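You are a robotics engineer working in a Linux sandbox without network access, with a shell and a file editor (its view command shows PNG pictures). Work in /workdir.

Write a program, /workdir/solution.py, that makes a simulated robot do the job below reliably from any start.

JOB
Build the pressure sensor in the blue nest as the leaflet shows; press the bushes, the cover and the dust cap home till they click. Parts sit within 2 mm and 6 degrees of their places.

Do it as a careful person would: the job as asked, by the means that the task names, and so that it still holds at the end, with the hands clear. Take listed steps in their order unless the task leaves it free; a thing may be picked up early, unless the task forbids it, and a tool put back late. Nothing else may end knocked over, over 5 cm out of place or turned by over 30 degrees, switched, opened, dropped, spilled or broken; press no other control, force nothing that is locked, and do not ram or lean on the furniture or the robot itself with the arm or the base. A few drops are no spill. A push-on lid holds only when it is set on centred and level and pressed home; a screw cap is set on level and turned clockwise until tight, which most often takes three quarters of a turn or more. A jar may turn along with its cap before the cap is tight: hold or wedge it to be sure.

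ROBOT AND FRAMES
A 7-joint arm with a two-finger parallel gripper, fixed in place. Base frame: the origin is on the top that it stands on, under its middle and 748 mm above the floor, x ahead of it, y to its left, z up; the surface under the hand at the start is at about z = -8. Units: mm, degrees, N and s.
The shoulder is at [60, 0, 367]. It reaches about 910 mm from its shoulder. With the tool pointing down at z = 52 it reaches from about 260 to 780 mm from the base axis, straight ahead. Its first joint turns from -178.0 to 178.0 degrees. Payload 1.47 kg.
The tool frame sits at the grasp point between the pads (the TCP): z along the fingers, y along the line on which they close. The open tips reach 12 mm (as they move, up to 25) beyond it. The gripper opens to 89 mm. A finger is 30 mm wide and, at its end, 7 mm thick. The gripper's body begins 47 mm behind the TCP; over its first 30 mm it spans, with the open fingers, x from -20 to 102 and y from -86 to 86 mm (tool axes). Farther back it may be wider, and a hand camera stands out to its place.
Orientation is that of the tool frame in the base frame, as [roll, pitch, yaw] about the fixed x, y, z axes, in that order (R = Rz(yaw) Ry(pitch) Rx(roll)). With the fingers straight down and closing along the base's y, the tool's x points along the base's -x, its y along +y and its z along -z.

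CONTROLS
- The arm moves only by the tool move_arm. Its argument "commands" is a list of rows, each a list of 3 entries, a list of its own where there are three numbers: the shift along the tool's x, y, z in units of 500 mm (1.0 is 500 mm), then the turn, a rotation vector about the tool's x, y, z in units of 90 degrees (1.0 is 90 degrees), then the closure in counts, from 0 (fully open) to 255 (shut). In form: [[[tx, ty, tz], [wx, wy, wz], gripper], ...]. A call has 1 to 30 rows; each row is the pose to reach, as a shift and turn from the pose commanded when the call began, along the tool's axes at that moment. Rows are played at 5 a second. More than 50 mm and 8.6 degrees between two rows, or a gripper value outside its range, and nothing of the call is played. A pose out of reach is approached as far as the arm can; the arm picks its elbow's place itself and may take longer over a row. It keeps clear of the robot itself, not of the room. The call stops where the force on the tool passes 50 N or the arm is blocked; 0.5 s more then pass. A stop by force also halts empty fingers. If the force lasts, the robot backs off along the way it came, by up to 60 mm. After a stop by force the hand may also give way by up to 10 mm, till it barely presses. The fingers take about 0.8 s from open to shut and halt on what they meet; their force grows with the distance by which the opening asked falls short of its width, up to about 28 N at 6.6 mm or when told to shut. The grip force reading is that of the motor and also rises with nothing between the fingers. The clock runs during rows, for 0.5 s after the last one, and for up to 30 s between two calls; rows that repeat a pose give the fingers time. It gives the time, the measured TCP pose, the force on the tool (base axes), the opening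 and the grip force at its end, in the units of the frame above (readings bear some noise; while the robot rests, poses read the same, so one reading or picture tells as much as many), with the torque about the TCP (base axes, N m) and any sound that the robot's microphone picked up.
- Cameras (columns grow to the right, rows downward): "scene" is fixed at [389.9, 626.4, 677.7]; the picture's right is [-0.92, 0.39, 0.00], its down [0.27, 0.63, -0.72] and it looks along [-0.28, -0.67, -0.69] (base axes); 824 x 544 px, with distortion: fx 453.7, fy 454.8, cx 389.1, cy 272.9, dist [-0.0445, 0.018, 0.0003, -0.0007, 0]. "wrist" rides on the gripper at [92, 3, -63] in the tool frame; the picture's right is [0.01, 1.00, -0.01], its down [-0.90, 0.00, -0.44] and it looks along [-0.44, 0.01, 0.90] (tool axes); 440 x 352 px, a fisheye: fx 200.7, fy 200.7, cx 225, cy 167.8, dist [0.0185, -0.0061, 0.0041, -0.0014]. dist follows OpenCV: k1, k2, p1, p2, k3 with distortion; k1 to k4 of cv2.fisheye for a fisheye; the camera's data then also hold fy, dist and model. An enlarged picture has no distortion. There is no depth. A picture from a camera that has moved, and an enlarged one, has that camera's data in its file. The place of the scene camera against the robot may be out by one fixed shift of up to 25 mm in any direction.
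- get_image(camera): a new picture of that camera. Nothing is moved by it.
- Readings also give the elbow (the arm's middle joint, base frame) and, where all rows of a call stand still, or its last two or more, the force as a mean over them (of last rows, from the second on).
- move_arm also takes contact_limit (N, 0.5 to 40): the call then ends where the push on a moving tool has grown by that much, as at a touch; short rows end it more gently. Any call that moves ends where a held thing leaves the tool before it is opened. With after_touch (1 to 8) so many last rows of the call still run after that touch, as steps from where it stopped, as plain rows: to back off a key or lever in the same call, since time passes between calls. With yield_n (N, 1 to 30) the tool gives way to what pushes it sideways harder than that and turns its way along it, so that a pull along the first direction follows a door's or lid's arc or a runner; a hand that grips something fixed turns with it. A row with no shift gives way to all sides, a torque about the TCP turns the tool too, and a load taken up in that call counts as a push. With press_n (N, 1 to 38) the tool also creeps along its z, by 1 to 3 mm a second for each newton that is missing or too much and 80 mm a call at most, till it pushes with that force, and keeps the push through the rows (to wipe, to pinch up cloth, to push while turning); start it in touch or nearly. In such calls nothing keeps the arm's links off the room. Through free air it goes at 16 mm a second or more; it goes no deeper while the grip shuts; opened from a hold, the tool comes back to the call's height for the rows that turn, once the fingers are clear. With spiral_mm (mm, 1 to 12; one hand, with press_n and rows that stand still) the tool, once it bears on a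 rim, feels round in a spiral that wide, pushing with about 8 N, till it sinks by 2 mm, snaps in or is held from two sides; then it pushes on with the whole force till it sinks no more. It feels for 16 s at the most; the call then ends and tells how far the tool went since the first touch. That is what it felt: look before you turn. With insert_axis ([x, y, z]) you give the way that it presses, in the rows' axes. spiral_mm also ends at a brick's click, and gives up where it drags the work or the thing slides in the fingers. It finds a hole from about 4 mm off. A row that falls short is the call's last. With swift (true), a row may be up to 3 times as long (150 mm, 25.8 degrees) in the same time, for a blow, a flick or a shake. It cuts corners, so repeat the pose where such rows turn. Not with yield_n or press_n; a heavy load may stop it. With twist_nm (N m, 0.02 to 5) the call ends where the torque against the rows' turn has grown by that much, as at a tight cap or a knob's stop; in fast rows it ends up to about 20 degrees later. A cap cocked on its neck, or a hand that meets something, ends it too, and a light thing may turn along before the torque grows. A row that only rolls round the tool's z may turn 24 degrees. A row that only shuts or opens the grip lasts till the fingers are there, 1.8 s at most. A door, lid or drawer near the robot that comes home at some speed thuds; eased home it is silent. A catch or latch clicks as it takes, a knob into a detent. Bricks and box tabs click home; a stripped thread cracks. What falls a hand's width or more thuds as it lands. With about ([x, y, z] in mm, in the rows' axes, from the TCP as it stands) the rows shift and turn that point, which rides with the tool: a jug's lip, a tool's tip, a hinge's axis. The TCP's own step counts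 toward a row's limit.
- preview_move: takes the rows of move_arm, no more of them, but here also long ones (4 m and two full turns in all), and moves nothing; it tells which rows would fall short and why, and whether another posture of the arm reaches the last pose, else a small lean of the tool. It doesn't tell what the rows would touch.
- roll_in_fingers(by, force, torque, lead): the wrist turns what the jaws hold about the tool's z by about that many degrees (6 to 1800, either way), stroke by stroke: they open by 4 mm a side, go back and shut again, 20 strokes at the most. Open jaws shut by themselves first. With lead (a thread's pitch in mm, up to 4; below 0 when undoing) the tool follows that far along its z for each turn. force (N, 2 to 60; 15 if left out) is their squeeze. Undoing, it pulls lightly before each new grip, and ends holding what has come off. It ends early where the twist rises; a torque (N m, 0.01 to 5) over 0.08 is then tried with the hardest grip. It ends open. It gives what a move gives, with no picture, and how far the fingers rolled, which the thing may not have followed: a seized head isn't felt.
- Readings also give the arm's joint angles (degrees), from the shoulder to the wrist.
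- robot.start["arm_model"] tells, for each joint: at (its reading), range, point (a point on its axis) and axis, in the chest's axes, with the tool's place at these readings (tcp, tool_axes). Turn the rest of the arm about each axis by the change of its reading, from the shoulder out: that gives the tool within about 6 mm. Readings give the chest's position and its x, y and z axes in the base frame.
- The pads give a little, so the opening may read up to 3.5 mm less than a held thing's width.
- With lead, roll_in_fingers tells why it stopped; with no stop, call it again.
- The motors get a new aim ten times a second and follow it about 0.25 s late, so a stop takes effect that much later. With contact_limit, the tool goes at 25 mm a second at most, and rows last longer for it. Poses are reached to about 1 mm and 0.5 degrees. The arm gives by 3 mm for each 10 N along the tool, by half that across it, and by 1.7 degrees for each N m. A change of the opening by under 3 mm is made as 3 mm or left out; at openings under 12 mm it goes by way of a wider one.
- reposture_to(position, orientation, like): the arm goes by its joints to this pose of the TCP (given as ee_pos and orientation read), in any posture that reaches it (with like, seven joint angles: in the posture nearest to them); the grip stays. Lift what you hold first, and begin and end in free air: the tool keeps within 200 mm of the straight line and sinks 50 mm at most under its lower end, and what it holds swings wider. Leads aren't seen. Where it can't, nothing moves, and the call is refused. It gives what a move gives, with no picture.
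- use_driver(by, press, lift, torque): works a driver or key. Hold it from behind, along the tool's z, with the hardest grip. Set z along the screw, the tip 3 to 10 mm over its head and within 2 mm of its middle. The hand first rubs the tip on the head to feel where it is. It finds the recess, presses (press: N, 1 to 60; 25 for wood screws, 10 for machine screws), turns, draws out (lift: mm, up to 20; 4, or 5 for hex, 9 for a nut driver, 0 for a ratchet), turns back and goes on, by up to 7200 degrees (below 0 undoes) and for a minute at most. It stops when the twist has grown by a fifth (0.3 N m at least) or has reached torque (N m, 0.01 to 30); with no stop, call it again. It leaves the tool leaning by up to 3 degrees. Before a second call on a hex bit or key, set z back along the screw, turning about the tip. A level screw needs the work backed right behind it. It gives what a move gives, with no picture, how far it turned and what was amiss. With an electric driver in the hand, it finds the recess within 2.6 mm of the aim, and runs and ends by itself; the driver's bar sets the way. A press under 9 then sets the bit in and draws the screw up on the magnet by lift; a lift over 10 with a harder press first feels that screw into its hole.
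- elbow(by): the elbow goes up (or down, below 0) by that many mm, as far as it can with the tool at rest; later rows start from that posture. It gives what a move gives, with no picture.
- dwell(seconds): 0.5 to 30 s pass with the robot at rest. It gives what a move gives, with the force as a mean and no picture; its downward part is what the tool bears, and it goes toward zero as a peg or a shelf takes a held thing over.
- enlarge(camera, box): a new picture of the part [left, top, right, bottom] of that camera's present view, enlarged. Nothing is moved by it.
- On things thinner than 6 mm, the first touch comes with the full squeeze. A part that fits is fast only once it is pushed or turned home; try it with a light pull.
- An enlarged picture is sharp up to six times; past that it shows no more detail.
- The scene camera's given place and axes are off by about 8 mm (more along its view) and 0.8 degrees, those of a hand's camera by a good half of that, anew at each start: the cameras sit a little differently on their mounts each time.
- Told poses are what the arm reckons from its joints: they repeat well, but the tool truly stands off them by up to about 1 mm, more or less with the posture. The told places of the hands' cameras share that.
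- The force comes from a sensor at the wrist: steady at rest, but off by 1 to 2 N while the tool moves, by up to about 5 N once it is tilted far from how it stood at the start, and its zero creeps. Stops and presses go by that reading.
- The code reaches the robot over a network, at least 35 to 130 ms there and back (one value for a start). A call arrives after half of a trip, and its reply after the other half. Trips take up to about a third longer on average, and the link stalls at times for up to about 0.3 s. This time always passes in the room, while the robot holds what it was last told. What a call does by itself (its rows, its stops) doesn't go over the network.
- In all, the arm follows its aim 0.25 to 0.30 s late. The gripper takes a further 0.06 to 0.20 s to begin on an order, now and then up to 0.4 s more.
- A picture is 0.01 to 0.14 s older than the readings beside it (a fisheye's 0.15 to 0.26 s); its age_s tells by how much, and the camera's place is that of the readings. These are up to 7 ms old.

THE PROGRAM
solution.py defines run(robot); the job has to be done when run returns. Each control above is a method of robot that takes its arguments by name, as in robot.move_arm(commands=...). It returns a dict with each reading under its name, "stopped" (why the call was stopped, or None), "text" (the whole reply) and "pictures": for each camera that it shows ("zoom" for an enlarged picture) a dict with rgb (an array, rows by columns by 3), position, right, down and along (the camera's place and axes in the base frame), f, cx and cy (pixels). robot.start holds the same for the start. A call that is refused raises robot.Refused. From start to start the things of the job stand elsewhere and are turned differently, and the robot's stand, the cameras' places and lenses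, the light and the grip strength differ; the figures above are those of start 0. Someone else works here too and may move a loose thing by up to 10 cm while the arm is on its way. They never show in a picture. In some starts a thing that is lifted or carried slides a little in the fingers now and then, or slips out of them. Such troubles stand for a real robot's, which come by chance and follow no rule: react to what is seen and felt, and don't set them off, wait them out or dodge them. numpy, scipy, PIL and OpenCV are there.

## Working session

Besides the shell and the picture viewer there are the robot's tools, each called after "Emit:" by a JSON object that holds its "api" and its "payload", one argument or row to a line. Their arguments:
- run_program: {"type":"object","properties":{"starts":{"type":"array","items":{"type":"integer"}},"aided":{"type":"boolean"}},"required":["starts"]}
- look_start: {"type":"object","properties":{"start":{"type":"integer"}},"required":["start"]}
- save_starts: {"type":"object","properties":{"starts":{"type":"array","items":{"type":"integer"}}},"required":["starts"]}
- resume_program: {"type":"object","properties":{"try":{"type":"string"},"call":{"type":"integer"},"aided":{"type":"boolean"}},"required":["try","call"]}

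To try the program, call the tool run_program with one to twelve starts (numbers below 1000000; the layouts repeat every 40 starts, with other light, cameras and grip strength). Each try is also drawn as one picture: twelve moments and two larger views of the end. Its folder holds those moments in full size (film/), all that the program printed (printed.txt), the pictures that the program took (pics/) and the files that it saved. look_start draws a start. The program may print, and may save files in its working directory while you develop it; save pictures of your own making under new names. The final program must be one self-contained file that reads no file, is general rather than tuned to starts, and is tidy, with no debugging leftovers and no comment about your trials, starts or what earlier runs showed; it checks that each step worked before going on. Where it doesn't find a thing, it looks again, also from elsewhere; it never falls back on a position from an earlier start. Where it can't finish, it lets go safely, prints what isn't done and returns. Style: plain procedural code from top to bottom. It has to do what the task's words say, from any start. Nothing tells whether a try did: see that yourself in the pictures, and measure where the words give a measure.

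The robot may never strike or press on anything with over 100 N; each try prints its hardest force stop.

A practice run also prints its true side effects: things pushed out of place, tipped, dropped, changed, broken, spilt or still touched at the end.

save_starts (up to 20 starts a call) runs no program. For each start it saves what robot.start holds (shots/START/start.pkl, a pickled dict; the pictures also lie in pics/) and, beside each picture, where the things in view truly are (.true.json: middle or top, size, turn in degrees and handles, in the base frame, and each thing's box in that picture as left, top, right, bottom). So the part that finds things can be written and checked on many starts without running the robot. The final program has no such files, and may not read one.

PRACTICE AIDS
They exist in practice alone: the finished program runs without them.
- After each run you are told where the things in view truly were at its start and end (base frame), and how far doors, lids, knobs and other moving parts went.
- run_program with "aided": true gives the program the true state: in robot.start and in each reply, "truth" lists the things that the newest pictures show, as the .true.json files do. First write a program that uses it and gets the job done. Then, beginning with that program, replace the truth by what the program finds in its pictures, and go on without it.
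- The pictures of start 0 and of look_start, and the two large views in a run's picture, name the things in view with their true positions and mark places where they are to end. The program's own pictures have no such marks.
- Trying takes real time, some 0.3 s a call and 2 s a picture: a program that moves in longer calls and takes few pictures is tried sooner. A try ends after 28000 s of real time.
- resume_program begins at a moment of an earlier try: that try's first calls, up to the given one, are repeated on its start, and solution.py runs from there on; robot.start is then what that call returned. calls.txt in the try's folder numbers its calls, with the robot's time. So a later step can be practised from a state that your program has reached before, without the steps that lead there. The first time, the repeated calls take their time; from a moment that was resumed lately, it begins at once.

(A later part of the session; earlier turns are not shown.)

```bash
cd /workdir && cat src/p2_motion.py
```

```text
# ---------------------------------------------------------------- the arm

def forward(joints):
    """The tool's pose at these joint angles, and a point on and the direction of each axis."""
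    arm = S["arm"]
    pose = frame(S["reply"]["chest position"])
    points, axes = [], []
    for axis, point, angle in zip(arm["axis"], arm["point"], np.subtract(joints, arm["at"])):
        points.append(moved(pose, point))
        axes.append(pose[:3, :3] @ axis)
        link = frame(turn=np.multiply(axis, angle))
        link[:3, 3] = point - link[:3, :3] @ point
        pose = pose @ link
    tool = frame(arm["tcp"])
    tool[:3, :3] = np.transpose(arm["tool_axes"])
    return pose @ tool, np.array(points), np.array(axes)


def posture(pose):
    """Joint angles with the elbow up that reach the pose with some room to spare, or None."""
    flange = moved(pose, (0, 0, -247)) - SHOULDER - UP * 367
    if not 150 < norm(flange) < 724:
        return None
    side = bearing(flange)
    joints = np.array([side, 20, 0, 125, 0, 35, wrapped(side - bearing(pose[:3, 1]) - 90)])
    low, high = np.transpose(S["arm"]["range"]) + [[2], [-2]]
    # The elbow stays bent, and the upper arm keeps off the mast.
    low[3], high[0] = 33, 105
    ease = np.array([1, 1, 0.25, 1, 1, 1, 1])
    for _ in range(30):
        tool, points, axes = forward(joints)
        error = np.r_[pose[:3, 3] - tool[:3, 3], 200 * np.radians(turn_of(pose @ inv(tool)))]
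        if norm(error) < 0.3:
            return joints if abs(joints[2]) < 45 else None
        jacobian = np.vstack([np.cross(axes, tool[:3, 3] - points).T, 200 * axes.T]) * ease
        change = np.degrees(ease * (jacobian.T @ np.linalg.solve(jacobian @ jacobian.T + 25 * np.eye(6), error)))
        joints = np.clip(joints + change * min(1, 20 / abs(change).max()), low, high)
    return None


def note(reply):
    S["reply"] = reply
    S["tool"] = frame(reply["ee_pos"], Rotation.from_euler("xyz", reply["orientation"], degrees=True)
                      .as_rotvec(degrees=True))
    S["width"] = reply["gripper_width"]
    S["seated"] = S["seated"] or any(word in str(reply.get("heard")) for word in ("snap", "click"))


def play(poses, **guards):
    """Plays poses as rows and keeps track of the commanded pose.  True if nothing stopped them."""
    rows = []
    for pose in poses:
        step = inv(S["aim"]) @ pose
        rows.append([(step[:3, 3] / 500).tolist(), (turn_of(step) / 90).tolist(), S["closure"]])
    begin = S["aim"][:3, 3]
    if "press_n" in guards:
        guards["insert_axis"] = (-S["aim"][2, :3]).tolist()
    note(S["robot"].move_arm(commands=rows, **guards))
    stopped = S["reply"]["stopped"]
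    S["aim"] = poses[-1].copy()
    if stopped and "row's line" in stopped:
        line = S["aim"][:3, 3] - begin
        S["aim"][:3, 3] = begin + line * ((S["tool"][:3, 3] - begin) @ line) / max(line @ line, 1e-9)
    elif stopped:
        S["aim"] = S["tool"].copy()
    elif "press_n" in guards:
        S["aim"][2, 3] = S["tool"][2, 3] - GIVE_UP * guards["press_n"]
    return not stopped


def glide(goal, step=20.0, **guards):
    """Moves the tool along a straight line, by step mm a row."""
    begin = S["aim"]
    way = inv(begin) @ goal
    count = int(max(norm(way[:3, 3]) / step, norm(turn_of(way)) / 6)) + 1
    poses = [begin @ frame(way[:3, 3] * i / count, turn_of(way) * i / count) for i in range(1, count + 1)]
    return all(play(poses[i:i + 29] + [poses[i:i + 29][-1]], **guards) for i in range(0, count, 29))


def open_to(width):
    closure = int(np.clip(round((WIDE - width) / 0.3485), 0, 255))
    if closure != S["closure"]:
        S["closure"] = closure
        play([S["aim"]] * 2)


def surroundings(*but):
    """Everything known to stand about, as pairs of shape and pose."""
    return [(S["shapes"][kind_of(name)], pose) for name, pose in S["at"].items() if name not in but]


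def kind_of(name):
    return name.split()[0]


def moving_points():
    """The hand and what it holds, in the tool frame."""
    points = hand_points(S["width"])[::3]
    if S["held"]:
        points = np.vstack([points, moved(S["grasp"], S["shapes"][kind_of(S["held"])]["corners"])])
    return points


def room_at(pose, points):
    """The free room round points that ride with the tool."""
    points = moved(pose, points)
    return min(clearance(points, surroundings()), points[:, 2].min() - S["table"] - 12)


def swing_is_free(begin, end, points):
    """Whether the arm gets from one posture to the other with room all the way."""
    count = int(abs(end - begin).max() / 2.5) + 2
    poses = [forward(joints)[0] for joints in np.linspace(begin, end, count)]
    need = min(14, room_at(poses[0], points) - 1, room_at(poses[-1], points) - 1)
    return all(room_at(pose, points) >= need for pose in poses[1:-1])


def swing(goal, joints):
    try:
        note(S["robot"].reposture_to(
            position=goal[:3, 3].tolist(), like=joints.tolist(),
            orientation=Rotation.from_matrix(goal[:3, :3]).as_euler("xyz", degrees=True).tolist()))
    except S["robot"].Refused:
        return False
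    arrived = not S["reply"]["stopped"] and norm(S["tool"][:3, 3] - goal[:3, 3]) < 5
    S["aim"] = (goal if arrived else S["tool"]).copy()
    return arrived


def aloft(pose, height):
    """A pose within reach at that height, as straight over the given one as can be, with its posture."""
    point = pose[:3, 3]
    for margin in range(0, 300, 25):
        above = pose.copy()
        above[:3, 3] = polar(np.clip(radius_of(point), 120 + margin, 850 - margin), bearing(point - SHOULDER),
                             max(point[2], height))
        joints = posture(above)
        if joints is not None:
            return above, joints
    side = bearing(point - SHOULDER)
    above = tool_frame(polar(400, side, max(point[2], height)), side)
    return above, posture(above)


def travel(goal):
    """Takes the hand through free air to the goal, no higher than it has to.  True if it got there."""
    joints = posture(goal)
    if joints is None:
        return False
    points = moving_points()
    for height in (0, 100, 150, 230, 380):
        stops = [aloft(pose, height) for pose in (S["aim"], goal) if pose[2, 3] < height - 5] + [(goal, joints)]
        postures = [np.array(S["reply"]["joint angles"])] + [stop[1] for stop in stops]
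        if all(swing_is_free(a, b, points) for a, b in zip(postures, postures[1:])):
            arrived = all(swing(*stop) for stop in stops)
            if arrived or S["reply"]["stopped"]:
                return arrived
    return False
```

```bash
cd /workdir && sed -n 1,330p src/p6_hand.py
```

```text
# ---------------------------------------------------------------- planning

def seats_of(name, heading=None):
    """The poses in which a part is home; a round one is turned as the heading says, or every way."""
    parent, place = STEPS[name][:2]
    seat = S["at"][parent] @ frame(np.multiply(place, S["scale"]))
    period = PERIODS[kind_of(name)]
    if not period and heading is not None:
        return [seat @ spin(heading - bearing(seat[:3, 0]))]
    return [seat @ spin(turn) for turn in range(0, 360, period or 15)]


def nearest_seat(name, pose):
    return min(seats_of(name, bearing(pose[:3, 0])), key=lambda seat: norm(turn_of(inv(seat) @ pose)))


def misfit(name):
    """A part's seat, and the part's pose in that seat as it is seen from here."""
    pose = S["at"][name]
    seat = nearest_seat(name, pose)
    return seat, inv(see_seat(name, seat) if norm((seat - pose)[:2, 3]) < 8 else seat) @ pose


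def awkwardness(tool, opening, things):
    """What it costs to bring the open hand down to this pose, or infinity where it cannot be done."""
    points = moved(raised(tool, 2), hand_points(opening))
    if points[:, 2].min() < S["table"] + 0.3:
        return np.inf
    room = clearance(points, things, 6)
    if room < 0.8 or clearance(points, [(shape_of("leaflet"), S["at"]["leaflet"])]) < 15:
        return np.inf
    beside = clearance(np.vstack([points, points + 9 * UP]), [(shape_of("robot"), S["at"]["robot"])], 15)
    if beside < 2.5 or posture(tool) is None or posture(backed(tool, LIFT)) is None:
        return np.inf
    tried = sum(norm((tool - other)[:3, 3]) < 13 and norm(turn_of(inv(other) @ tool)) < 20 for other in S["tried"])
    twist = abs(wrapped(bearing(tool[:3, 1]) + 90 - bearing(tool[:3, 3] - SHOULDER)))
    return twist / 45 + 4 / room + (15 - beside) / 3 + 20 * (beside < 6) + 4 * tried


def slant(tool):
    """What it costs that the fingers do not point straight down."""
    return 20 * (1 + tool[2, 2])


def grips_on(name, tilts):
    """Yields the ways in which the fingers can close on a part: cost, the tool's pose, and the width there."""
    for rank, (spot, depth, width, headings) in enumerate(GRIPS[kind_of(name)]):
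        spot, depth, width = (np.multiply(value, S["scale"]) for value in (spot, depth, width))
        for heading, tilt in itertools.product(headings, tilts):
            axes = S["at"][name] @ tool_frame(spot, heading, tilt)
            if abs(axes[2, 1]) > 0.45 or axes[2, 2] > -0.4:
                continue
            # Tilted fingers best take the part near their lower corner, and less deep if that corner needs the room.
            for share, shallow in itertools.product((1, 0.5, 0), (0, 0.5, 1)) if tilt else [(0, 0)]:
                corner, less = share * np.clip(30 * axes[2, 0], -12, 12), shallow * (depth - 1.75)
                tool = axes @ frame((corner, 0, depth - less - fingertip(width)))
                yield slant(tool) + 3 * shallow + rank // 2 + rank / 10, tool, width


def holds_on(name, grips):
    """The handiest of these grips that can be made: cost, the part's pose in the tool, width and opening."""
    holds, things, others = [], surroundings(), surroundings(name)
    for cost, tool, width in sorted(grips, key=lambda grip: grip[0]):
        if cost == np.inf or len(holds) > 120:
            break
        closing = moved(tool, hand_points(width + 2))
        if clearance(closing, [(shape_of(name), S["at"][name])]) <= 0 or clearance(closing + UP, others, 1) <= 0:
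            continue
        for gap in (11, 6):
            opening = max(width + gap, 12.5)
            total = cost + awkwardness(tool, opening, things) + 10 / gap
            if total < np.inf:
                holds.append((total, inv(tool) @ S["at"][name], width, opening))
                break
    return sorted(holds, key=lambda hold: hold[0])


def best_seat(name, grasp, width):
    """The cost and pose of the seat that is handiest for a part held like this."""
    let_go = max(STEPS[name][3], 0) * S["scale"]
    things = surroundings(name, "ring")
    return min(((awkwardness(raised(seat @ inv(grasp), let_go), max(width + 6, 12.5), things), seat)
                for seat in seats_of(name)), key=lambda option: option[0])


def free_spots(name, point):
    """Places on the bench with room for a part and the fingers, the nearest to the point first."""
    spots = [moved(S["at"]["nest"], (x, y, 0)) for x in range(-360, 481, 30) for y in range(-210, 211, 30)]
    spots = [np.r_[spot[:2], S["table"]] for spot in spots if 330 < radius_of(spot) < 580 and abs(bearing(spot)) < 80]
    reach = 0.5 * shape_of(name)["size"] + 35
    disc = np.vstack([circle(0, 0, radius, 1) for radius in np.arange(reach, 0, -9)])
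    things = surroundings(name)
    spots = [spot for spot in spots if clearance(spot + disc, things, 6) > 5]
    return sorted(spots, key=lambda spot: norm(spot - point))[:12:2]


def fall(name, grasp, attitude):
    """How far over the bench a part held like this, in that attitude, still is when the hand reaches the bench."""
    up = (attitude @ inv(grasp))[2]
    hand = (np.reshape(hand_boxes(20), (-1, 3, 2)) * up[:3, None]).min(2).sum(1).min() + up[3]
    return max(moved(attitude, shape_of(name)["corners"])[:, 2].min() - hand, 0)


def release(name, grasp, angle):
    """The cost and the attitude in which a part held like this is best let go, to settle gently at that lean."""
    options, slack = [(np.inf, None)], 27 if angle else SLACKS[kind_of(name)]
    for share, side in itertools.product(np.linspace(0, 1, 4), (1, -1)):
        attitude = frame(turn=side * (angle + share * slack) * grasp[1, :3])
        height = fall(name, grasp, attitude)
        if height < 7:
            options.append((slant(attitude @ inv(grasp)) + 1.5 * height + 6 * share ** 2, attitude))
    return min(options, key=lambda option: option[0])


def places_for(name, grasp, opening, angle, spots):
    """Yields the poses on these spots in which a part held like this can be let go, to settle at that lean."""
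    things, (cost, attitude) = surroundings(name), release(name, grasp, angle)
    for spot, turn in itertools.product(spots, (0, 30, -30, 60, -60, 90, -90, 135, -135, 180)) if cost < np.inf else ():
        handy = spin(turn + bearing(spot - SHOULDER) - bearing(middle_of("nest") - SHOULDER)) @ S["at"]["nest"]
        place = resting(kind_of(name), handy @ attitude, spot, S["table"] + fall(name, grasp, attitude))
        if awkwardness(place @ inv(grasp), opening, things) < 4.6:
            yield place


def ways_down(name, angles):
    """Yields ways to set a part down on the bench at one of these leans, the handiest first: a hold and a place."""
    for angle in angles:
        spots = free_spots(name, middle_of(name))
        grips = [(cost + release(name, inv(tool) @ S["at"][name], angle)[0], tool, width)
                 for cost, tool, width in grips_on(name, range(-180, 180, 10))]
        for hold in holds_on(name, grips)[:20]:
            for place in places_for(name, hold[1], hold[3], angle, spots):
                yield hold, place


def leans_of(name):
    return (0,) + LEANS[kind_of(name)]


def way_on(name):
    """A hold that takes a part straight home, with no place; else a hold and a place that right it; else None."""
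    leaning = lean(S["at"][name])
    for tilts in ((0,), (10, -10, 20, -20)) if leaning < 30 else ():
        holds = holds_on(name, grips_on(name, tilts))
        options = [(hold[0] + best_seat(name, *hold[1:3])[0], hold) for hold in holds[:24]]
        cost, hold = min(options + [(np.inf, None)], key=lambda option: option[0])
        if cost < 20:
            return hold, None
    return next(ways_down(name, [angle for angle in leans_of(name) if angle < leaning - 25]), None)


def plan_for(name):
    """The way on for a part, or else a hold and a place from which there is one; None if it cannot be gripped."""
    pose, plan = S["at"][name], way_on(name)
    if plan:
        return plan
    plans = list(itertools.islice(ways_down(name, [angle for angle in leans_of(name) if angle < lean(pose) + 40]), 40))
    for plan in plans + plans[:1]:
        S["at"][name] = plan[1]
        if way_on(name):
            break
    S["at"][name] = pose
    return plan


# ---------------------------------------------------------------- handling

def gripping():
    return S["width"] > 0.8 and S["reply"]["gripper_force"] > 0.8


def holding():
    """Whether the part is still between the fingers; if not, it is noted as lying under them."""
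    if S["held"] and (abs(S["width"] - S["grip width"]) > 2 or "left the tool" in str(S["reply"]["stopped"])):
        play([S["aim"]] * 4)
    if S["held"] and not gripping():
        name, pose = S["held"], S["tool"] @ S["grasp"]
        below = surface_behind(pose[:3, 3], pose[:3, 3] + 500 * UP)
        print("LOST", name, S["width"], pose[:3, 3].round())  # DEV
        S["at"][name], S["held"] = resting(kind_of(name), pose, below, below[2]), None
        glide(raised(S["aim"], 30), 5)
        open_to(60)
    return bool(S["held"])


def pick(name, hold):
    """Grips a part and lifts it.  True if the fingers got hold of it."""
    _, grasp, width, opening = hold
    S["tried"].append(S["at"][name] @ inv(grasp))
    open_to(opening)
    if not travel(backed(S["tried"][-1], LIFT)):
        return False
    play([S["aim"]])
    if not sight(name):
        return False
    tool = S["at"][name] @ inv(grasp)
    if norm(turn_of(inv(S["aim"]) @ tool)) > 15:
        return False
    glide(backed(tool, LIFT))
    if glide(backed(tool, 5), 4, contact_limit=4):
        if not glide(tool, 1.2, contact_limit=3):
            glide(raised(S["aim"], 0.8))
    print("  at grip", S["reply"]["ft_force"], (S["tool"] - tool)[2, 3].round(2), "slant", round(180 - lean(tool)))  # DEV
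    if (inv(S["tool"]) @ tool)[2, 3] < 3:
        # A rubber ring that is squashed flat creeps out, and fingers that shut from wide apart dip toward the bench.
        open_to(0.58 * width if name in RUBBER else width - 9 if width > 27 else 0)
        play([S["aim"]])
        print("  grip", round(width, 1), S["width"], (inv(tool) @ S["tool"])[:3, 3].round(1))  # DEV
        if gripping() and (name in RUBBER or S["width"] > width - 3.8) and S["width"] < width + 1.2:
            S.update({"held": name, "grasp": inv(S["tool"]) @ S["at"].pop(name), "grip width": width})
            S["grasp"][1, 3] = grasp[1, 3]
        else:
            open_to(opening)
    if not S["held"] or glide(raised(S["aim"], 11), 4):
        glide(raised(backed(tool, LIFT - 11), 11), 12)
    return bool(S["held"])


def let_go():
    """Opens the fingers a little and draws them up and away."""
    S["at"][S["held"]] = S["tool"] @ S["grasp"]
    S["held"] = None
    open_to(max(S["grip width"], S["width"], 6) + 6.5)
    glide(raised(S["aim"], 10), 4)
    glide(raised(S["aim"], LIFT - 10))


def squashed():
    return S["held"] in RUBBER and S["width"] < S["grip width"] - 2


def held_shape():
    """The shape of the held part; a rubber ring is as narrow as the fingers have made it."""
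    if not squashed():
        return shape_of(S["held"])
    return joined([(shape_of(S["held"]), inv(S["grasp"]) @ np.diag([1, S["width"] / S["grip width"], 1, 1]) @ S["grasp"])])


def see_held():
    """Fits the held part's pose in the tool to a picture, also where it has slid or swung.  True if it fits."""
    form = held_shape()
    picture = snap(moved(S["tool"] @ S["grasp"], form["middle"]), 0.6 * form["size"] + 8)
    tool = picture["hand"][1]
    pinch = tool @ frame((0, 0, fingertip(S["width"]) - 4))

    def shifted(pose, by):
        return pinch @ frame(by[:3], by[3:]) @ inv(pinch) @ pose

    def fitted(pose, spread, reaches):
        view = (picture, form, functools.partial(shifted, pose), [picture["hand"]])
        return shifted(pose, adjust([view], spread, reaches))

    def best_near(pose, spread):
        fits = [fitted(shifted(pose, (x, y, 0, 0, 0, 0)), spread, (4, 3, 2))
                for x in (-1.2, 0, 1.2) for y in (-0.8, 0, 0.8)]
        return max(fits + [fitted(pose, spread, (14, 10, 6, 4, 3, 2))], key=lambda fit: evidence(picture, form, fit))

    before = tool @ S["grasp"]
    pose = best_near(before, (1, 0.5, 0.3, 0.5, 1, 1))
    guesses = [shifted(before, (0, 0, z, 0, turn, 0)) for z in range(-9, 13, 3) for turn in range(-25, 26, 5)]
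    slide = inv(pinch) @ match(picture, form, guesses, 16, (2, 2, 2, 2, 2, 2))[1] @ inv(before) @ pinch
    slid = best_near(shifted(before, (slide[0, 3], 0, slide[2, 3], 0, turn_of(slide)[1], 0)), (1, 0.5, 1, 0.5, 1.5, 1))
    picture["both"] = [(fit, evidence(picture, form, fit)) for fit in (pose, slid)]  # DEV
    if evidence(picture, form, slid) > 1.15 * evidence(picture, form, pose):
        pose = slid
    share = likeness(picture, form, pose)
    change = inv(pinch) @ pose @ inv(before) @ pinch  # DEV
    print("  held", picture["id"], np.r_[change[:3, 3], turn_of(change)].round(2), round(share, 2))  # DEV
    mark(picture, S["held"], pose)  # DEV
    if share > 0.45:
        S["grasp"] = inv(tool) @ pose
    return share > 0.45


def see_seat(name, seat):
    """The seat as it is seen from here, next to the held part, by a fit of all that it belongs to."""
    names = S["done"] if STEPS[name][0] in ("housing", "board") else STEPS[name][:1]
    pose = S["at"][names[0]]
    form = joined([(shape_of(other), inv(pose) @ S["at"][other]) for other in names])
    others = neighbours(*names) + [(shape_of(name), S["tool"] @ S["grasp"])] * bool(S["held"])
    picture = snap(moved(seat, (0, 0, STEPS[name][2])), 0.5 * shape_of(name)["size"] + 32)
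    seen = fit_upright(picture, form, pose, pose[2, 3], others)
    share = likeness(picture, form, seen, others)
    print("  seat", picture["id"], (S["tool"][:3, :3].T @ (seen - pose)[:3, 3]).round(2), turn_of(seen @ inv(pose))[2].round(2), round(share, 2))  # DEV
    mark(picture, names[0], seen)  # DEV
    return seen @ inv(pose) @ seat if share > 0.3 else seat


def insert(name):
    """Sets the held part into its seat and lets go.  True if it went in."""
    entry, lowest, enough = np.multiply(STEPS[name][2:], S["scale"])
    if squashed():
        # It cannot enter, but it springs back round and drops on as the fingers open.
        lowest, enough = entry, entry + 2
    _, seat = best_seat(name, S["grasp"], S["grip width"])
    if not travel(raised(seat @ inv(S["grasp"]), entry + 28)) or not holding():
        return False
    see_held()
    if lean(seat @ inv(S["grasp"]) @ inv(S["aim"])) > 12 or best_seat(name, S["grasp"], S["grip width"])[0] == np.inf:
        return False
    glide(raised(seat @ inv(S["grasp"]), entry + 28))
    glide(raised(seat @ inv(S["grasp"]), entry + 4), 5, contact_limit=4)
    for x, y in ((0, 0), (0, 0), (1, 0), (-1, 0), (0, 1), (0, -1)):
        if not holding():
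            return False
        see_held()
        tool = see_seat(name, seat) @ inv(S["grasp"]) @ frame((x, y, 0))
        if norm(turn_of(inv(S["aim"]) @ tool)) > 12:
            break
        glide(raised(tool, entry + 2), contact_limit=4)
        glide(raised(tool, lowest), 1.2, contact_limit=3)
        off = inv(tool) @ S["tool"]  # DEV
        print("  down", (x, y), off[:3, 3].round(2), turn_of(off).round(1), S["reply"]["ft_force"])  # DEV
        if holding() and enough < S["tool"][2, 3] - tool[2, 3] < entry + 3 and name not in STANDS:
            play([S["aim"]] * 3, press_n=6, spiral_mm=2.5)
            off = inv(tool) @ S["tool"]  # DEV
            print("  spiral", off[:3, 3].round(2), turn_of(off).round(1), S["reply"]["ft_force"])  # DEV
        if not holding():
            return False
        if S["tool"][2, 3] - tool[2, 3] < enough:
            let_go()
            S["at"][name] = seat
            return True
        glide(raised(S["aim"], max(entry + 4 + tool[2, 3] - S["aim"][2, 3], 4)), 3)
        S["aim"] = S["tool"].copy()
    glide(raised(S["aim"], 24))
    return False


def set_down(place):
```

```bash
cd /workdir && sed -n 331,800p src/p6_hand.py
```

```text
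    """Sets the held part down on the bench: at this place, or else wherever it can be done."""
    for _ in range(4):
        if not holding():
            return
        if place is not None:
            S["tried"].append(place @ inv(S["grasp"]))
            if travel(raised(S["tried"][-1], LIFT)) and holding():
                see_held()
                tool = place @ inv(S["grasp"])
                if glide(raised(tool, 30), contact_limit=4) and glide(raised(tool, 6), 4, contact_limit=4):
                    glide(raised(tool, -8), 1.2, contact_limit=3)
                if holding():
                    let_go()
                    search_anew(place[:3, 3])
        if holding():
            name, grasp, spots = S["held"], S["grasp"], free_spots(S["held"], S["tool"][:3, 3])
            place = next((place for angle in leans_of(name)
                          for place in places_for(name, grasp, S["grip width"] + 6, angle, spots)), None)


def square_up(name):
    """Nudges the gasket square over its seat between the fingers, across and lengthwise, without squeezing it."""
    seat = seats_of(name)[0]
    for width, headings in ((50.3 * S["scale"], (90, -90)), (64.3 * S["scale"], (0, 180))):
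        tool = min((seat @ tool_frame(UP * (2 + fingertip(width)), heading) for heading in headings),
                   key=lambda tool: awkwardness(tool, width, surroundings(name)))
        open_to(width + 20)
        if not travel(raised(tool, 30)):
            return
        play([S["aim"]])
        if glide(see_seat(name, seat) @ inv(seat) @ tool, 2, contact_limit=3):
            for gap in (16, 12, 8, 4, 0, 8):
                open_to(width + gap)
                print("  square", round(width, 1), S["width"], S["reply"]["gripper_force"], S["reply"]["ft_force"])  # DEV
        glide(raised(S["aim"], 30), 8)
    S["at"][name] = seat


def push(floor, most, clicking):
    """Pushes down, harder and harder, till there is a click or the tool bears firmly at the floor height."""
    outward = moved(spin(bearing(S["aim"][:3, 3] - SHOULDER)), (1, 0, 0))
    start, force = S["aim"].copy(), 0.0
    origin = S["tool"]  # DEV
    for _ in range(50):
        if force > most - 2.5 or (S["seated"] if clicking else force > 14 and S["tool"][2, 3] < floor + 1):
            break
        start[2, 3] = S["aim"][2, 3] - GIVE_UP * 3
        play([frame(-GIVE_OUT * (force + 3) * outward) @ start] * 3)
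        force = S["reply"]["ft_force"][2]
        print("  press", round(S["tool"][2, 3] - floor, 2), (inv(origin) @ S["tool"])[:2, 3].round(1), S["reply"]["ft_force"], S["seated"], S["width"])  # DEV
        if "limit" in str(S["reply"]["stopped"]):
            break
    if not clicking:
        S["seated"] = abs(S["tool"][2, 3] - floor + 0.5) < 1.5
    glide(raised(S["tool"], 2), 2)
    if S["reply"]["ft_force"][2] > 2:
        glide(raised(S["aim"], GIVE_UP * S["reply"]["ft_force"][2] + 1), 2)
    print("  ease", round(S["tool"][2, 3] - floor, 2), (inv(origin) @ S["tool"])[:2, 3].round(1), S["reply"]["ft_force"], S["width"])  # DEV


def stiffness(tool):
    """What it costs that the arm is folded so tightly that it would not cushion the end of a click."""
    joints = posture(tool)
    return 0 if joints is None else 2 * max(joints[3] - 168, 0)


def press(name):
    """Presses a part that has entered its seat down with the fingertips."""
    seat, pose, clicking = seats_of(name)[0], S["at"][name], kind_of(name) in CLICKING
    top = moved(inv(seat) @ pose, shape_of(name)["corners"])[:, 2].max()
    tipping = bearing(pose[:3, 2] if lean(pose) > 5 else seat[:3, 3] - SHOULDER)
    for height, opening, headings, most in PUSHES[kind_of(name)]:
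        height, opening = height * S["scale"], opening * S["scale"]
        if top < height - 3:
            continue
        tools = [seat @ tool_frame(UP * height, heading, tilt) @ frame((14 * np.sign(tilt), 0, -fingertip(opening)))
                 for heading in headings for tilt in (0, 12, -12, 20, -20)]
        if name == "seal" and opening:
            # A ring can tip between two fingers, but not toward one of them.
            tools = [tool for tool in tools if abs(wrapped(bearing(tool[:3, 1]) - tipping, 180)) < 16]
        tool = min(tools, key=lambda tool: awkwardness(tool, opening, surroundings(name)) + 20 * slant(tool)
                   + clicking * stiffness(tool))
        clear = max(top, STEPS[name][2] * S["scale"] * bool(opening)) - height + 3
        S["tried"].append(tool)
        open_to(opening)
        if not travel(raised(tool, clear + 17)):
            return
        if glide(raised(tool, clear), 4, contact_limit=4):
            if opening:
                tool = see_seat(name, seat) @ inv(seat) @ tool
                glide(raised(tool, clear - 1))
            glide(raised(tool, -3), 1.2, contact_limit=3)
        push(tool[2, 3], most, clicking)
        open_to(opening and opening + 5)
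        glide(raised(S["aim"], 12), 4)
        glide(raised(tool, clear + 20))
    S["at"][name] = seat


# ---------------------------------------------------------------- the job

def assemble(name):
    """Does one step of the leaflet, looking after each move at what came of it.  True once the part is home."""
    kind, pressed, squared = kind_of(name), 0, False
    S.update(seated=False, tried=[])
    for _ in range(20):
        if S["held"] or not locate(name):
            return False
        seat, off = misfit(name)
        aside, above, askew = norm(off[:2, 3]), off[2, 3], norm(turn_of(off))
        print(name, "misfit", np.round((aside, above, askew), 1), "t", S["reply"]["t"])  # DEV
        home = aside < 1.6 and abs(above) < 1.4 and askew < 4
        sure = S["seated"] or pressed > 1 or not pressed and kind not in CLICKING
        if home and sure or S["seated"] and kind in CLICKING and max(aside, above) < 3:
            if kind in CLICKING and not S["seated"]:
                print("The " + name + " looks home and bore the full push, but no click was heard.")
            S["at"][name] = seat @ raised(levelled(off), -above)
            return True
        squared = kind == "gasket" and not squared and aside < 9 and askew < 25 and (aside > 1 or askew > 7)
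        if squared:
            square_up(name)
            continue
        if aside < 3 and above < STEPS[name][2] + 2 and askew < 25 and pressed < 2:
            press(name)
            pressed += 1
            continue
        hold, place = plan_for(name) or (None, None)
        point, pressed = middle_of(name), 0
        if hold is None or not pick(name, hold):
            search_anew(point)
            continue
        S["seated"] = False
        if holding() and (place is not None or not insert(name)):
            set_down(place)
    return False


def build():
    """Does the job.  Gives what kept it from being finished, or None."""
    if not find_nest():
        return "the nest was not found"
    if not find_leaflet():
        return "the leaflet was not found"
    if not calibrate() and not calibrate():
        return "the nest could not be measured"
    search_bench(STEPS)
    find_tray()
    print("FOUND", [name for name in STEPS if name not in S["at"]], S["reply"]["t"])  # DEV
    for name in STEPS:
        if not assemble(name):
            return "the " + name + " could not be fitted, nor what follows it"
        S["done"].append(name)
    return None


def withdraw():
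    """Lowers whatever is still held onto what is under it, lets go, and takes the hand up and clear."""
    if S["held"]:
        glide(raised(S["aim"], S["table"] - S["aim"][2, 3]), 4, contact_limit=4)
        let_go()
    travel(aloft(S["aim"], 260)[0])
    open_to(WIDE)


def run(robot):
    begin(robot)
    try:
        trouble = build()
    except robot.Refused as refusal:
        trouble = "the robot refused a call (%s) before these parts were fitted: " % refusal + ", ".join(
            name for name in STEPS if name not in S["done"])
    withdraw()
    print("Not done: " + trouble + "." if trouble else "The sensor is built.")
```

```bash
cd /workdir && cat src/p3_vision.py src/p4_survey.py
```

```text
# ---------------------------------------------------------------- pictures

def camera_of(picture):
    """The camera's pose as the robot tells it."""
    axes = np.column_stack([picture["right"], picture["down"], picture["along"]])
    return frame(picture["position"], Rotation.from_matrix(axes).as_rotvec(degrees=True))


def eye_of(picture):
    """The camera's pose with the measured error of its mount taken out."""
    return picture["told"] @ S["mount"]


def through_lens(lens, points):
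    """Pixels of points in the camera's frame."""
    if lens.get("model") != "fisheye":
        return points[..., :2] / np.maximum(points[..., 2:], 1) * lens["f"] + (lens["cx"], lens["cy"])
    off = np.maximum(norm(points[..., :2], axis=-1, keepdims=True), 1e-9)
    angle = np.arctan2(off, points[..., 2:])
    bent = np.minimum(angle, 1.4) ** 2
    angle = angle * (1 + sum(k * bent ** (i + 1) for i, k in enumerate(lens["dist"])))
    return points[..., :2] / off * angle * (lens["f"], lens["fy"]) + (lens["cx"], lens["cy"])


def pixels_of(picture, points):
    return through_lens(picture, moved(inv(eye_of(picture)), points))


def sampled(image, pixels):
    return cv2.remap(image, pixels.astype(np.float32), None, cv2.INTER_LINEAR, borderMode=cv2.BORDER_REPLICATE)


def snap(point=None, radius=0.0):
    """A picture from the hand's camera: its whole view, or enlarged on a ball round a point."""
    if point is None:
        reply = S["robot"].get_image(camera="wrist")
    else:
        seen = moved(inv(S["tool"] @ S["camera"] @ S["mount"]), point)
        size = np.array(S["lens"]["rgb"].shape[1::-1])
        half = int(np.clip(S["lens"]["f"] * np.arctan(radius / norm(seen)), 20, size[1] / 2))
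        u, v = np.clip(through_lens(S["lens"], seen), half, size - half).astype(int).tolist()
        reply = S["robot"].enlarge(camera="wrist", box=[u - half, v - half, u + half, v + half])
    picture = dict(reply["pictures"]["wrist" if point is None else "zoom"])
    tool = frame(picture["position"] - (S["tool"] @ S["camera"])[:3, 3]) @ S["tool"]
    picture.update(told=camera_of(picture), hand=(hand_shape(S["width"]), tool))
    picture["smooth"] = cv2.GaussianBlur((picture["rgb"].astype(np.float32) / 255) ** 1.4, (0, 0), 0.8)
    picture["tint"] = (picture["smooth"] + 0.004) / (picture["smooth"].sum(2, keepdims=True) + 0.012) ** 0.75
    return picture


def stand_over(point, distance, turned=0.0, tilted=0.0):
    """Brings the camera that far from the point, where it sees it past the open fingers."""
    sight = moved(frame(turn=(0, -14, 0)), UP) * distance + (S["camera"] @ S["mount"])[:3, 3]
    points = moving_points()
    options = itertools.product((0, 30, -30, 60, -60, 90, -90, 130, -130), (0, 10, -10, 20, -20, 30, 40, 50))
    for turn, tilt in sorted(options, key=lambda option: abs(option[0]) + 2 * abs(option[1])):
        pose = tool_frame(point, bearing(point - SHOULDER) + turned + turn, tilted + tilt) @ frame(-sight)
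        eye = (pose @ S["camera"])[:3, 3]
        tall = [(S["shapes"][name], S["at"][name]) for name in ("robot", "leaflet") if name in S["at"]]
        if room_at(pose, points) > 16 and not hidden(np.array([point]), eye, tall)[0] and travel(pose):
            play([pose])
            return True
    return False


def top_view(picture, middle, half, step):
    """The picture as laid flat on the level of the middle: its colours, their places, and which are in view."""
    ticks = np.arange(-half, half, step)
    places = np.stack(np.meshgrid(ticks, ticks, 0.0), -1)[:, :, 0] + middle
    pixels = pixels_of(picture, places)
    inside = ((pixels > 0) & (pixels < np.array(picture["rgb"].shape[1::-1]) - 1)).all(-1)
    return sampled(picture["rgb"], pixels).astype(np.float32), places, inside


def outline(picture, form, pose, others=(), step=4.0):
    """Points on the edges of a shape that the picture can show: in its frame, as pixels, and their normals."""
    points, normals = [], []
    for number, corners in enumerate(form["solids"] + form["loops"] + form["creases"]):
        pixels = pixels_of(picture, moved(pose, corners))
        order = np.arange(len(corners))
        if number < len(form["solids"]):
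            order = cv2.convexHull(pixels.astype(np.float32), returnPoints=False).ravel()
        after = np.roll(order, -1)
        edges = pixels[after] - pixels[order]
        lengths = norm(edges, axis=1)
        ends = np.r_[0, np.cumsum(lengths)]
        along = np.arange(step / 2, min(ends[-1], 5000), step)
        i = np.searchsorted(ends, along) - 1
        share = ((along - ends[i]) / lengths[i])[:, None]
        points.append(corners[order[i]] * (1 - share) + corners[after[i]] * share)
        normals.append(edges[i, ::-1] * (1, -1) / lengths[i, None])
    points, normals = np.vstack(points), np.vstack(normals)
    places = moved(pose, points)
    pixels = pixels_of(picture, places)
    seen = ((pixels > 4) & (pixels < np.array(picture["rgb"].shape[1::-1]) - 5)).all(1)
    seen &= ~hidden(places, eye_of(picture)[:3, 3], [(form, pose)] + list(others))
    return points[seen], pixels[seen], normals[seen]


def nearest_edges(image, pixels, normals, reach):
    """How far along each normal the likeliest edge lies, and whether there is one."""
    ticks = np.arange(-reach - 1, reach + 1.01, 0.5)
    lines = pixels[:, None] + normals[:, None] * ticks[:, None]
    across = normals[:, None, ::-1] * (1, -1)
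    profile = sum(sampled(image, lines + across * side) for side in (-1.5, 0, 1.5)) / 3
    slope = 0.36 * norm(profile[:, 2:] - profile[:, :-2], axis=2) / (profile.mean((1, 2))[:, None] + 0.005) ** 0.64
    before, here, after, ticks = slope[:, :-2], slope[:, 1:-1], slope[:, 2:], ticks[2:-2]
    merit = ((here >= after) & (here > before)) * np.sqrt(here) * np.exp(-1.4 * (ticks / reach) ** 2)
    best = (np.arange(len(pixels)), merit.argmax(1))
    bend = np.minimum(before[best] - 2 * here[best] + after[best], -1e-9)
    return ticks[best[1]] + 0.25 * (before[best] - after[best]) / bend, (merit[best] > 0) & (here[best] > 0.012)


def adjust(views, spread, reaches):
    """Finds the small unknowns, of that spread, which lay shapes on the edges in pictures.

    A view is a picture, a shape, a function from the unknowns to its pose, and what may hide it.
    """
    spread = np.array(spread, float)
    unknowns = np.zeros(len(spread))
    for reach in reaches:
        slopes, misses = [np.zeros((0, len(spread)))], [np.zeros(0)]
        for picture, form, place, others in views:
            points, pixels, normals = outline(picture, form, place(unknowns), others)
            if len(points) > 5:
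                miss, found = nearest_edges(picture[form["layer"] if reach > 3 else "smooth"], pixels, normals, reach)
                nudged = [pixels_of(picture, moved(place(unknowns + 0.001 * nudge), points)) - pixels
                          for nudge in np.diag(spread)]
                slopes.append(1000 * (np.array(nudged) * normals).sum(2).T[found])
                misses.append(miss[found])
        slopes, misses = np.vstack(slopes), np.concatenate(misses)
        change = np.zeros(len(spread))
        for _ in range(12):
            weighted = slopes.T * 0.5 / (1 + ((slopes @ change - misses) / (0.25 * reach)) ** 2)
            change = np.linalg.solve(weighted @ slopes + np.eye(len(spread)), weighted @ misses - unknowns / spread)
        unknowns = unknowns + change * spread
    return unknowns


def edge_field(image, blur):
    """For each pixel the doubled direction across the edge there, of length up to 1 for a clear one."""
    dx, dy = (cv2.Sobel(image ** 0.36, cv2.CV_32F, i, 1 - i, scale=0.125) for i in (1, 0))
    xx, yy, xy = (cv2.GaussianBlur(product.sum(2), (0, 0), blur) for product in (dx * dx, dy * dy, dx * dy))
    floor = 2 * np.median(xx + yy) + 0.008 ** 2
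    return np.dstack([xx - yy, 2 * xy]) / (xx + yy + floor)[..., None]


def doubled(normals):
    return np.column_stack([normals[:, 0] ** 2 - normals[:, 1] ** 2, 2 * normals[:, 0] * normals[:, 1]])


def borne_out(picture, form, pose, others, layer):
    """For each point on the edges of a shape, whether the picture has such an edge there."""
    _, pixels, normals = outline(picture, form, pose, [picture["hand"]] + list(others))
    if len(pixels) < 12:
        return np.zeros(1000, bool)
    if layer + " field" not in picture:
        picture[layer + " field"] = edge_field(picture[layer], 0.8)
    miss, found = nearest_edges(picture[layer], pixels, normals, 3)
    aligned = (sampled(picture[layer + " field"], pixels[None])[0] * doubled(normals)).sum(1) > 0.5
    return found & aligned & (abs(miss) < 1.5)


def likeness(picture, form, pose, others=()):
    """The share of a shape's plain edges that the picture bears out."""
    return float(borne_out(picture, {**form, "creases": []}, pose, others, "smooth").mean())


def evidence(picture, form, pose, others=()):
    """How much speaks for a pose: the edges borne out, less a part of all that should show."""
    return sum((borne_out(picture, form, pose, others, layer) - 0.3).sum() for layer in {"smooth", form["layer"]})


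def refine(picture, form, pose, spread, others=(), reaches=(6, 4, 3, 2)):
    """The pose nearby that fits the picture; spread is for its shifts and turns along the base's axes."""
    def place(unknowns):
        return frame(pose[:3, 3] + unknowns[:3], unknowns[3:]) @ frame(-pose[:3, 3]) @ pose
    return place(adjust([(picture, form, place, [picture["hand"]] + list(others))], spread, reaches))


def best_fit(picture, form, pose, spread, others):
    """Refines a pose from several sides, since a fit can catch on the wrong one of two edges that run alongside."""
    fits = [refine(picture, form, pose, spread, others, (10, 8, 6, 4, 3, 2))]
    fits += [refine(picture, form, frame(shift) @ start, spread, others, (4, 3, 2))
             for start in (pose, fits[0]) for shift in circle(0, 0, 1.3, 0)[::4]]
    return max(fits, key=lambda fit: evidence(picture, form, fit, others))


def match(picture, form, guesses, reach, spread, others=(), keep=5):
    """Slides each guessed pose by up to reach mm on its level; gives the likeness and pose of the best fit."""
    eye = eye_of(picture)
    pixel = max(moved(inv(eye) @ guesses[0], form["middle"])[2], 50) / picture["f"]
    shrink = min(1.0, pixel / min(form["size"] / 64, 1.0))
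    span = int(reach / pixel * shrink) + 1
    small = cv2.resize(picture[form["layer"]], None, fx=shrink, fy=shrink, interpolation=cv2.INTER_AREA)
    field = np.pad(edge_field(small, 0.8), ((span, span + 1), (span, span + 1), (0, 0)))
    windows = np.lib.stride_tricks.sliding_window_view(field, (2 * span + 1, 2 * span + 1), (0, 1))
    ranked = []
    for guess in guesses:
        _, pixels, normals = outline(picture, form, guess, [picture["hand"]] + list(others), 2.5 / shrink)
        if len(pixels) > 12:
            u, v = ((pixels + 0.5) * shrink).astype(int).T
            score = np.tensordot(doubled(normals).astype(np.float32), windows[v, u], 2) / len(pixels) ** 0.5
            shift = (np.array(np.unravel_index(score.argmax(), score.shape))[::-1] - span) / shrink
            middle = moved(guess, form["middle"])
            ray = eye[:3, :3] @ np.r_[pixels_of(picture, middle) + shift - (picture["cx"], picture["cy"]), picture["f"]]
            there = eye[:3, 3] + ray * (middle[2] - eye[2, 3]) / ray[2]
            ranked.append((score.max(), frame(there - middle) @ guess))
    ranked.sort(key=lambda entry: -entry[0])
    fits = [refine(picture, form, pose, spread, others, (2 + 2 / shrink, 2 + 1 / shrink, 3, 2))
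            for _, pose in ranked[:keep]] or guesses[:1]
    pose = max(fits, key=lambda fit: evidence(picture, form, fit, others))
    return likeness(picture, form, pose, others), pose


# ---------------------------------------------------------------- the bench

def blueness(colours):
    return (colours[..., 2] - colours[..., 0]) / (colours[..., 2] + colours[..., 0] + 20.0)


def nest_in(picture, middle, half):
    """Where a nest of nominal size would stand to look as it does in the picture, or None."""
    step = half / 200
    colours, places, inside = top_view(picture, middle, half, step)
    blue = blueness(colours)
    mask = (blue > np.median(blue[inside & (colours.min(2) > 90)]) + 0.17) & inside
    eye = eye_of(picture)[:3, 3]
    best = (0.45, None)
    for contour in cv2.findContours(mask.astype(np.uint8), cv2.RETR_EXTERNAL, cv2.CHAIN_APPROX_NONE)[0]:
        (u, v), sides, angle = cv2.minAreaRect(contour)
        ratios = np.sort(sides) * step / (128, 160)
        if (abs(ratios - 1.03) < 0.22).all():
            centre = eye + (places[int(v), int(u)] - eye) / ratios.mean()
            for yaw in np.array([0, 180]) + angle + 90 * (sides[0] < sides[1]):
                view = picture if half < 200 else snap(centre, 120)
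                pose = refine(view, S["shapes"]["nest"], frame(centre, (0, 0, yaw)), (9, 9, 20, 0.5, 0.5, 4),
                              reaches=(16, 12, 8, 6, 4, 3, 2))
                best = max(best, (likeness(view, S["shapes"]["nest"], pose), pose), key=lambda entry: entry[0])
    return best[1]


def find_nest():
    """Looks down on the bench from one side after another till the nest shows."""
    for radius, side in itertools.product((330, 480), (10, 55, -40, 95, -85)):
        pose = tool_frame(polar(radius, side, 340), side)
        if travel(pose):
            play([pose])
            picture = snap()
            nest = nest_in(picture, polar(radius + 50, side, 8), 450)
            if nest is not None:
                eye = eye_of(picture)[:3, 3]
                nest[:3, 3] = eye + (nest[:3, 3] - eye) * (eye[2] - 8) / (eye[2] - nest[2, 3])
                S["at"]["nest"] = frame(nest[:3, 3], (0, 0, bearing(nest[:3, 0])))
                return True
    return False


def find_leaflet():
    """Finds the leaflet's easel behind the nest by its three dark blue pictures, to keep clear of it."""
    nest = S["at"]["nest"]
    S["at"]["leaflet"] = nest @ frame((0, 330, -12))
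    poses = np.array([nest @ frame((x, y, -12), (0, 0, yaw))
                      for x in range(-240, 241, 8) for y in range(250, 491, 8) for yaw in range(-21, 22, 3)])
    face = frame((0, -97, 0), (63.7, 0, 0))
    plates = np.array([(-147, 231, 0), (49, 52, 0), (150, 52, 0)])[:, None]
    for x, tilt in ((0, 60), (-120, 50), (120, 50)):
        point = moved(nest, (x, 270, 130))
        if stand_over(point, 400, wrapped(bearing(nest[:3, 1]) - bearing(point - SHOULDER)), tilt):
            picture = snap()
            blue = blueness(picture["rgb"].astype(np.float32))
            blue = cv2.GaussianBlur(np.clip(blue - np.median(blue), 0.1, 0.3), (0, 0), 1.5)
            contrast = 0
            for sign, size in ((1, (33, 20, 0)), (-1, (50, 40, 0))):
                probes = moved(face, plates + circle(0, 0, 1, 0)[::2] * size).reshape(-1, 3)
                pixels = pixels_of(picture, probes @ poses[:, :3, :3].swapaxes(1, 2) + poses[:, None, :3, 3])
                contrast += sign * sampled(blue, pixels).reshape(-1, 3, 16).mean(2)
            score = contrast.mean(1) + contrast.min(1)
            if score.max() > 0.09:
                S["at"]["leaflet"] = poses[score.argmax()]
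                return True
    return False


def fit_mount(pictures):
    """Finds the camera's mount, the nest's pose and the parts' scale from views of the nest."""
    nest, form, marks = S["at"]["nest"], S["shapes"]["nest"], rectangle(-60, 60, -60, 60, 0)
    sights = [(picture, nest_in(picture, nest[:3, 3], 160)) for picture in pictures]
    sights = [(picture, seen) for picture, seen in sights if seen is not None]
    if len(sights) < 4:
        return False

    def nest_pose(x):
        return nest @ frame(x[6:9], (0, 0, x[9]))

    def misses(x):
        return np.ravel([moved(p["told"] @ frame(x[:3], x[3:6]), moved(inv(p["told"]) @ seen, marks) * (1 + x[10]))
                         - moved(nest_pose(x), marks * (1 + x[10])) for p, seen in sights])

    def as_told(told, change):
        x = rough + change
        return told @ inv(frame(x[:3], x[3:6])) @ inv(told) @ nest_pose(x) @ np.diag([1 + x[10]] * 3 + [1])

    rough = least_squares(misses, np.zeros(11), loss="soft_l1").x
    views = [(p, form, functools.partial(as_told, p["told"]), [p["hand"]]) for p, _ in sights]
    fine = rough + adjust(views, [3] * 3 + [1] * 3 + [3] * 3 + [1, 0.02], (6, 4, 3, 2, 2))
    S.update(mount=frame(fine[:3], fine[3:6]), scale=1 + fine[10], shapes=draw_shapes(1 + fine[10]))
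    S["at"]["nest"] = nest_pose(fine)
    print("CAL", (fine - rough).round(2), fine.round(3), [round(likeness(p, S["shapes"]["nest"], S["at"]["nest"]), 2) for p, _ in sights])  # DEV
    return all(likeness(p, S["shapes"]["nest"], S["at"]["nest"]) > 0.4 for p, _ in sights)


def calibrate():
    """Looks at the nest from several sides, then ties the heights seen to the fingertips by a touch on it."""
    middle = S["at"]["nest"][:3, 3]
    S.update(mount=np.eye(4), shapes=draw_shapes(1.0))
    views = ((230, 0, 35), (340, 0, 0), (230, -90, 0), (230, 90, 0), (190, 0, 0))
    if not fit_mount([snap(middle, 125) for view in views if stand_over(middle, *view)]):
        return False
    middle = S["at"]["nest"][:3, 3]
    S["table"] = middle[2] - 12 * S["scale"]
    touch = tool_frame(middle + UP * fingertip(0), bearing(middle - SHOULDER))
    open_to(0)
    if not travel(raised(touch, 25)) or not glide(raised(touch, 5)) or glide(raised(touch, -6), 1, contact_limit=2.5):
        return False
    play([S["aim"]] * 6, press_n=4)
    error = S["tool"][2, 3] - touch[2, 3]
    print("TOUCH", round(error, 2))  # DEV
    glide(raised(touch, 40))
    S["mount"] = inv(S["camera"]) @ frame(-UP * error) @ S["camera"] @ S["mount"]
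    S["at"]["nest"] = raised(S["at"]["nest"], error)
    S["table"] += error
    return True


def begin(robot):
    S.clear()
    S.update(robot=robot, arm=robot.start["arm_model"], lens=robot.start["pictures"]["wrist"], mount=np.eye(4),
             shapes=draw_shapes(1.0), at={"robot": np.eye(4)}, table=0.0, held=None, closure=None, done=[], tried=[],
             seated=False)
    note(robot.start)
    S["aim"] = S["tool"].copy()
    S["camera"] = inv(S["tool"]) @ camera_of(S["lens"])
    open_to(WIDE)
```

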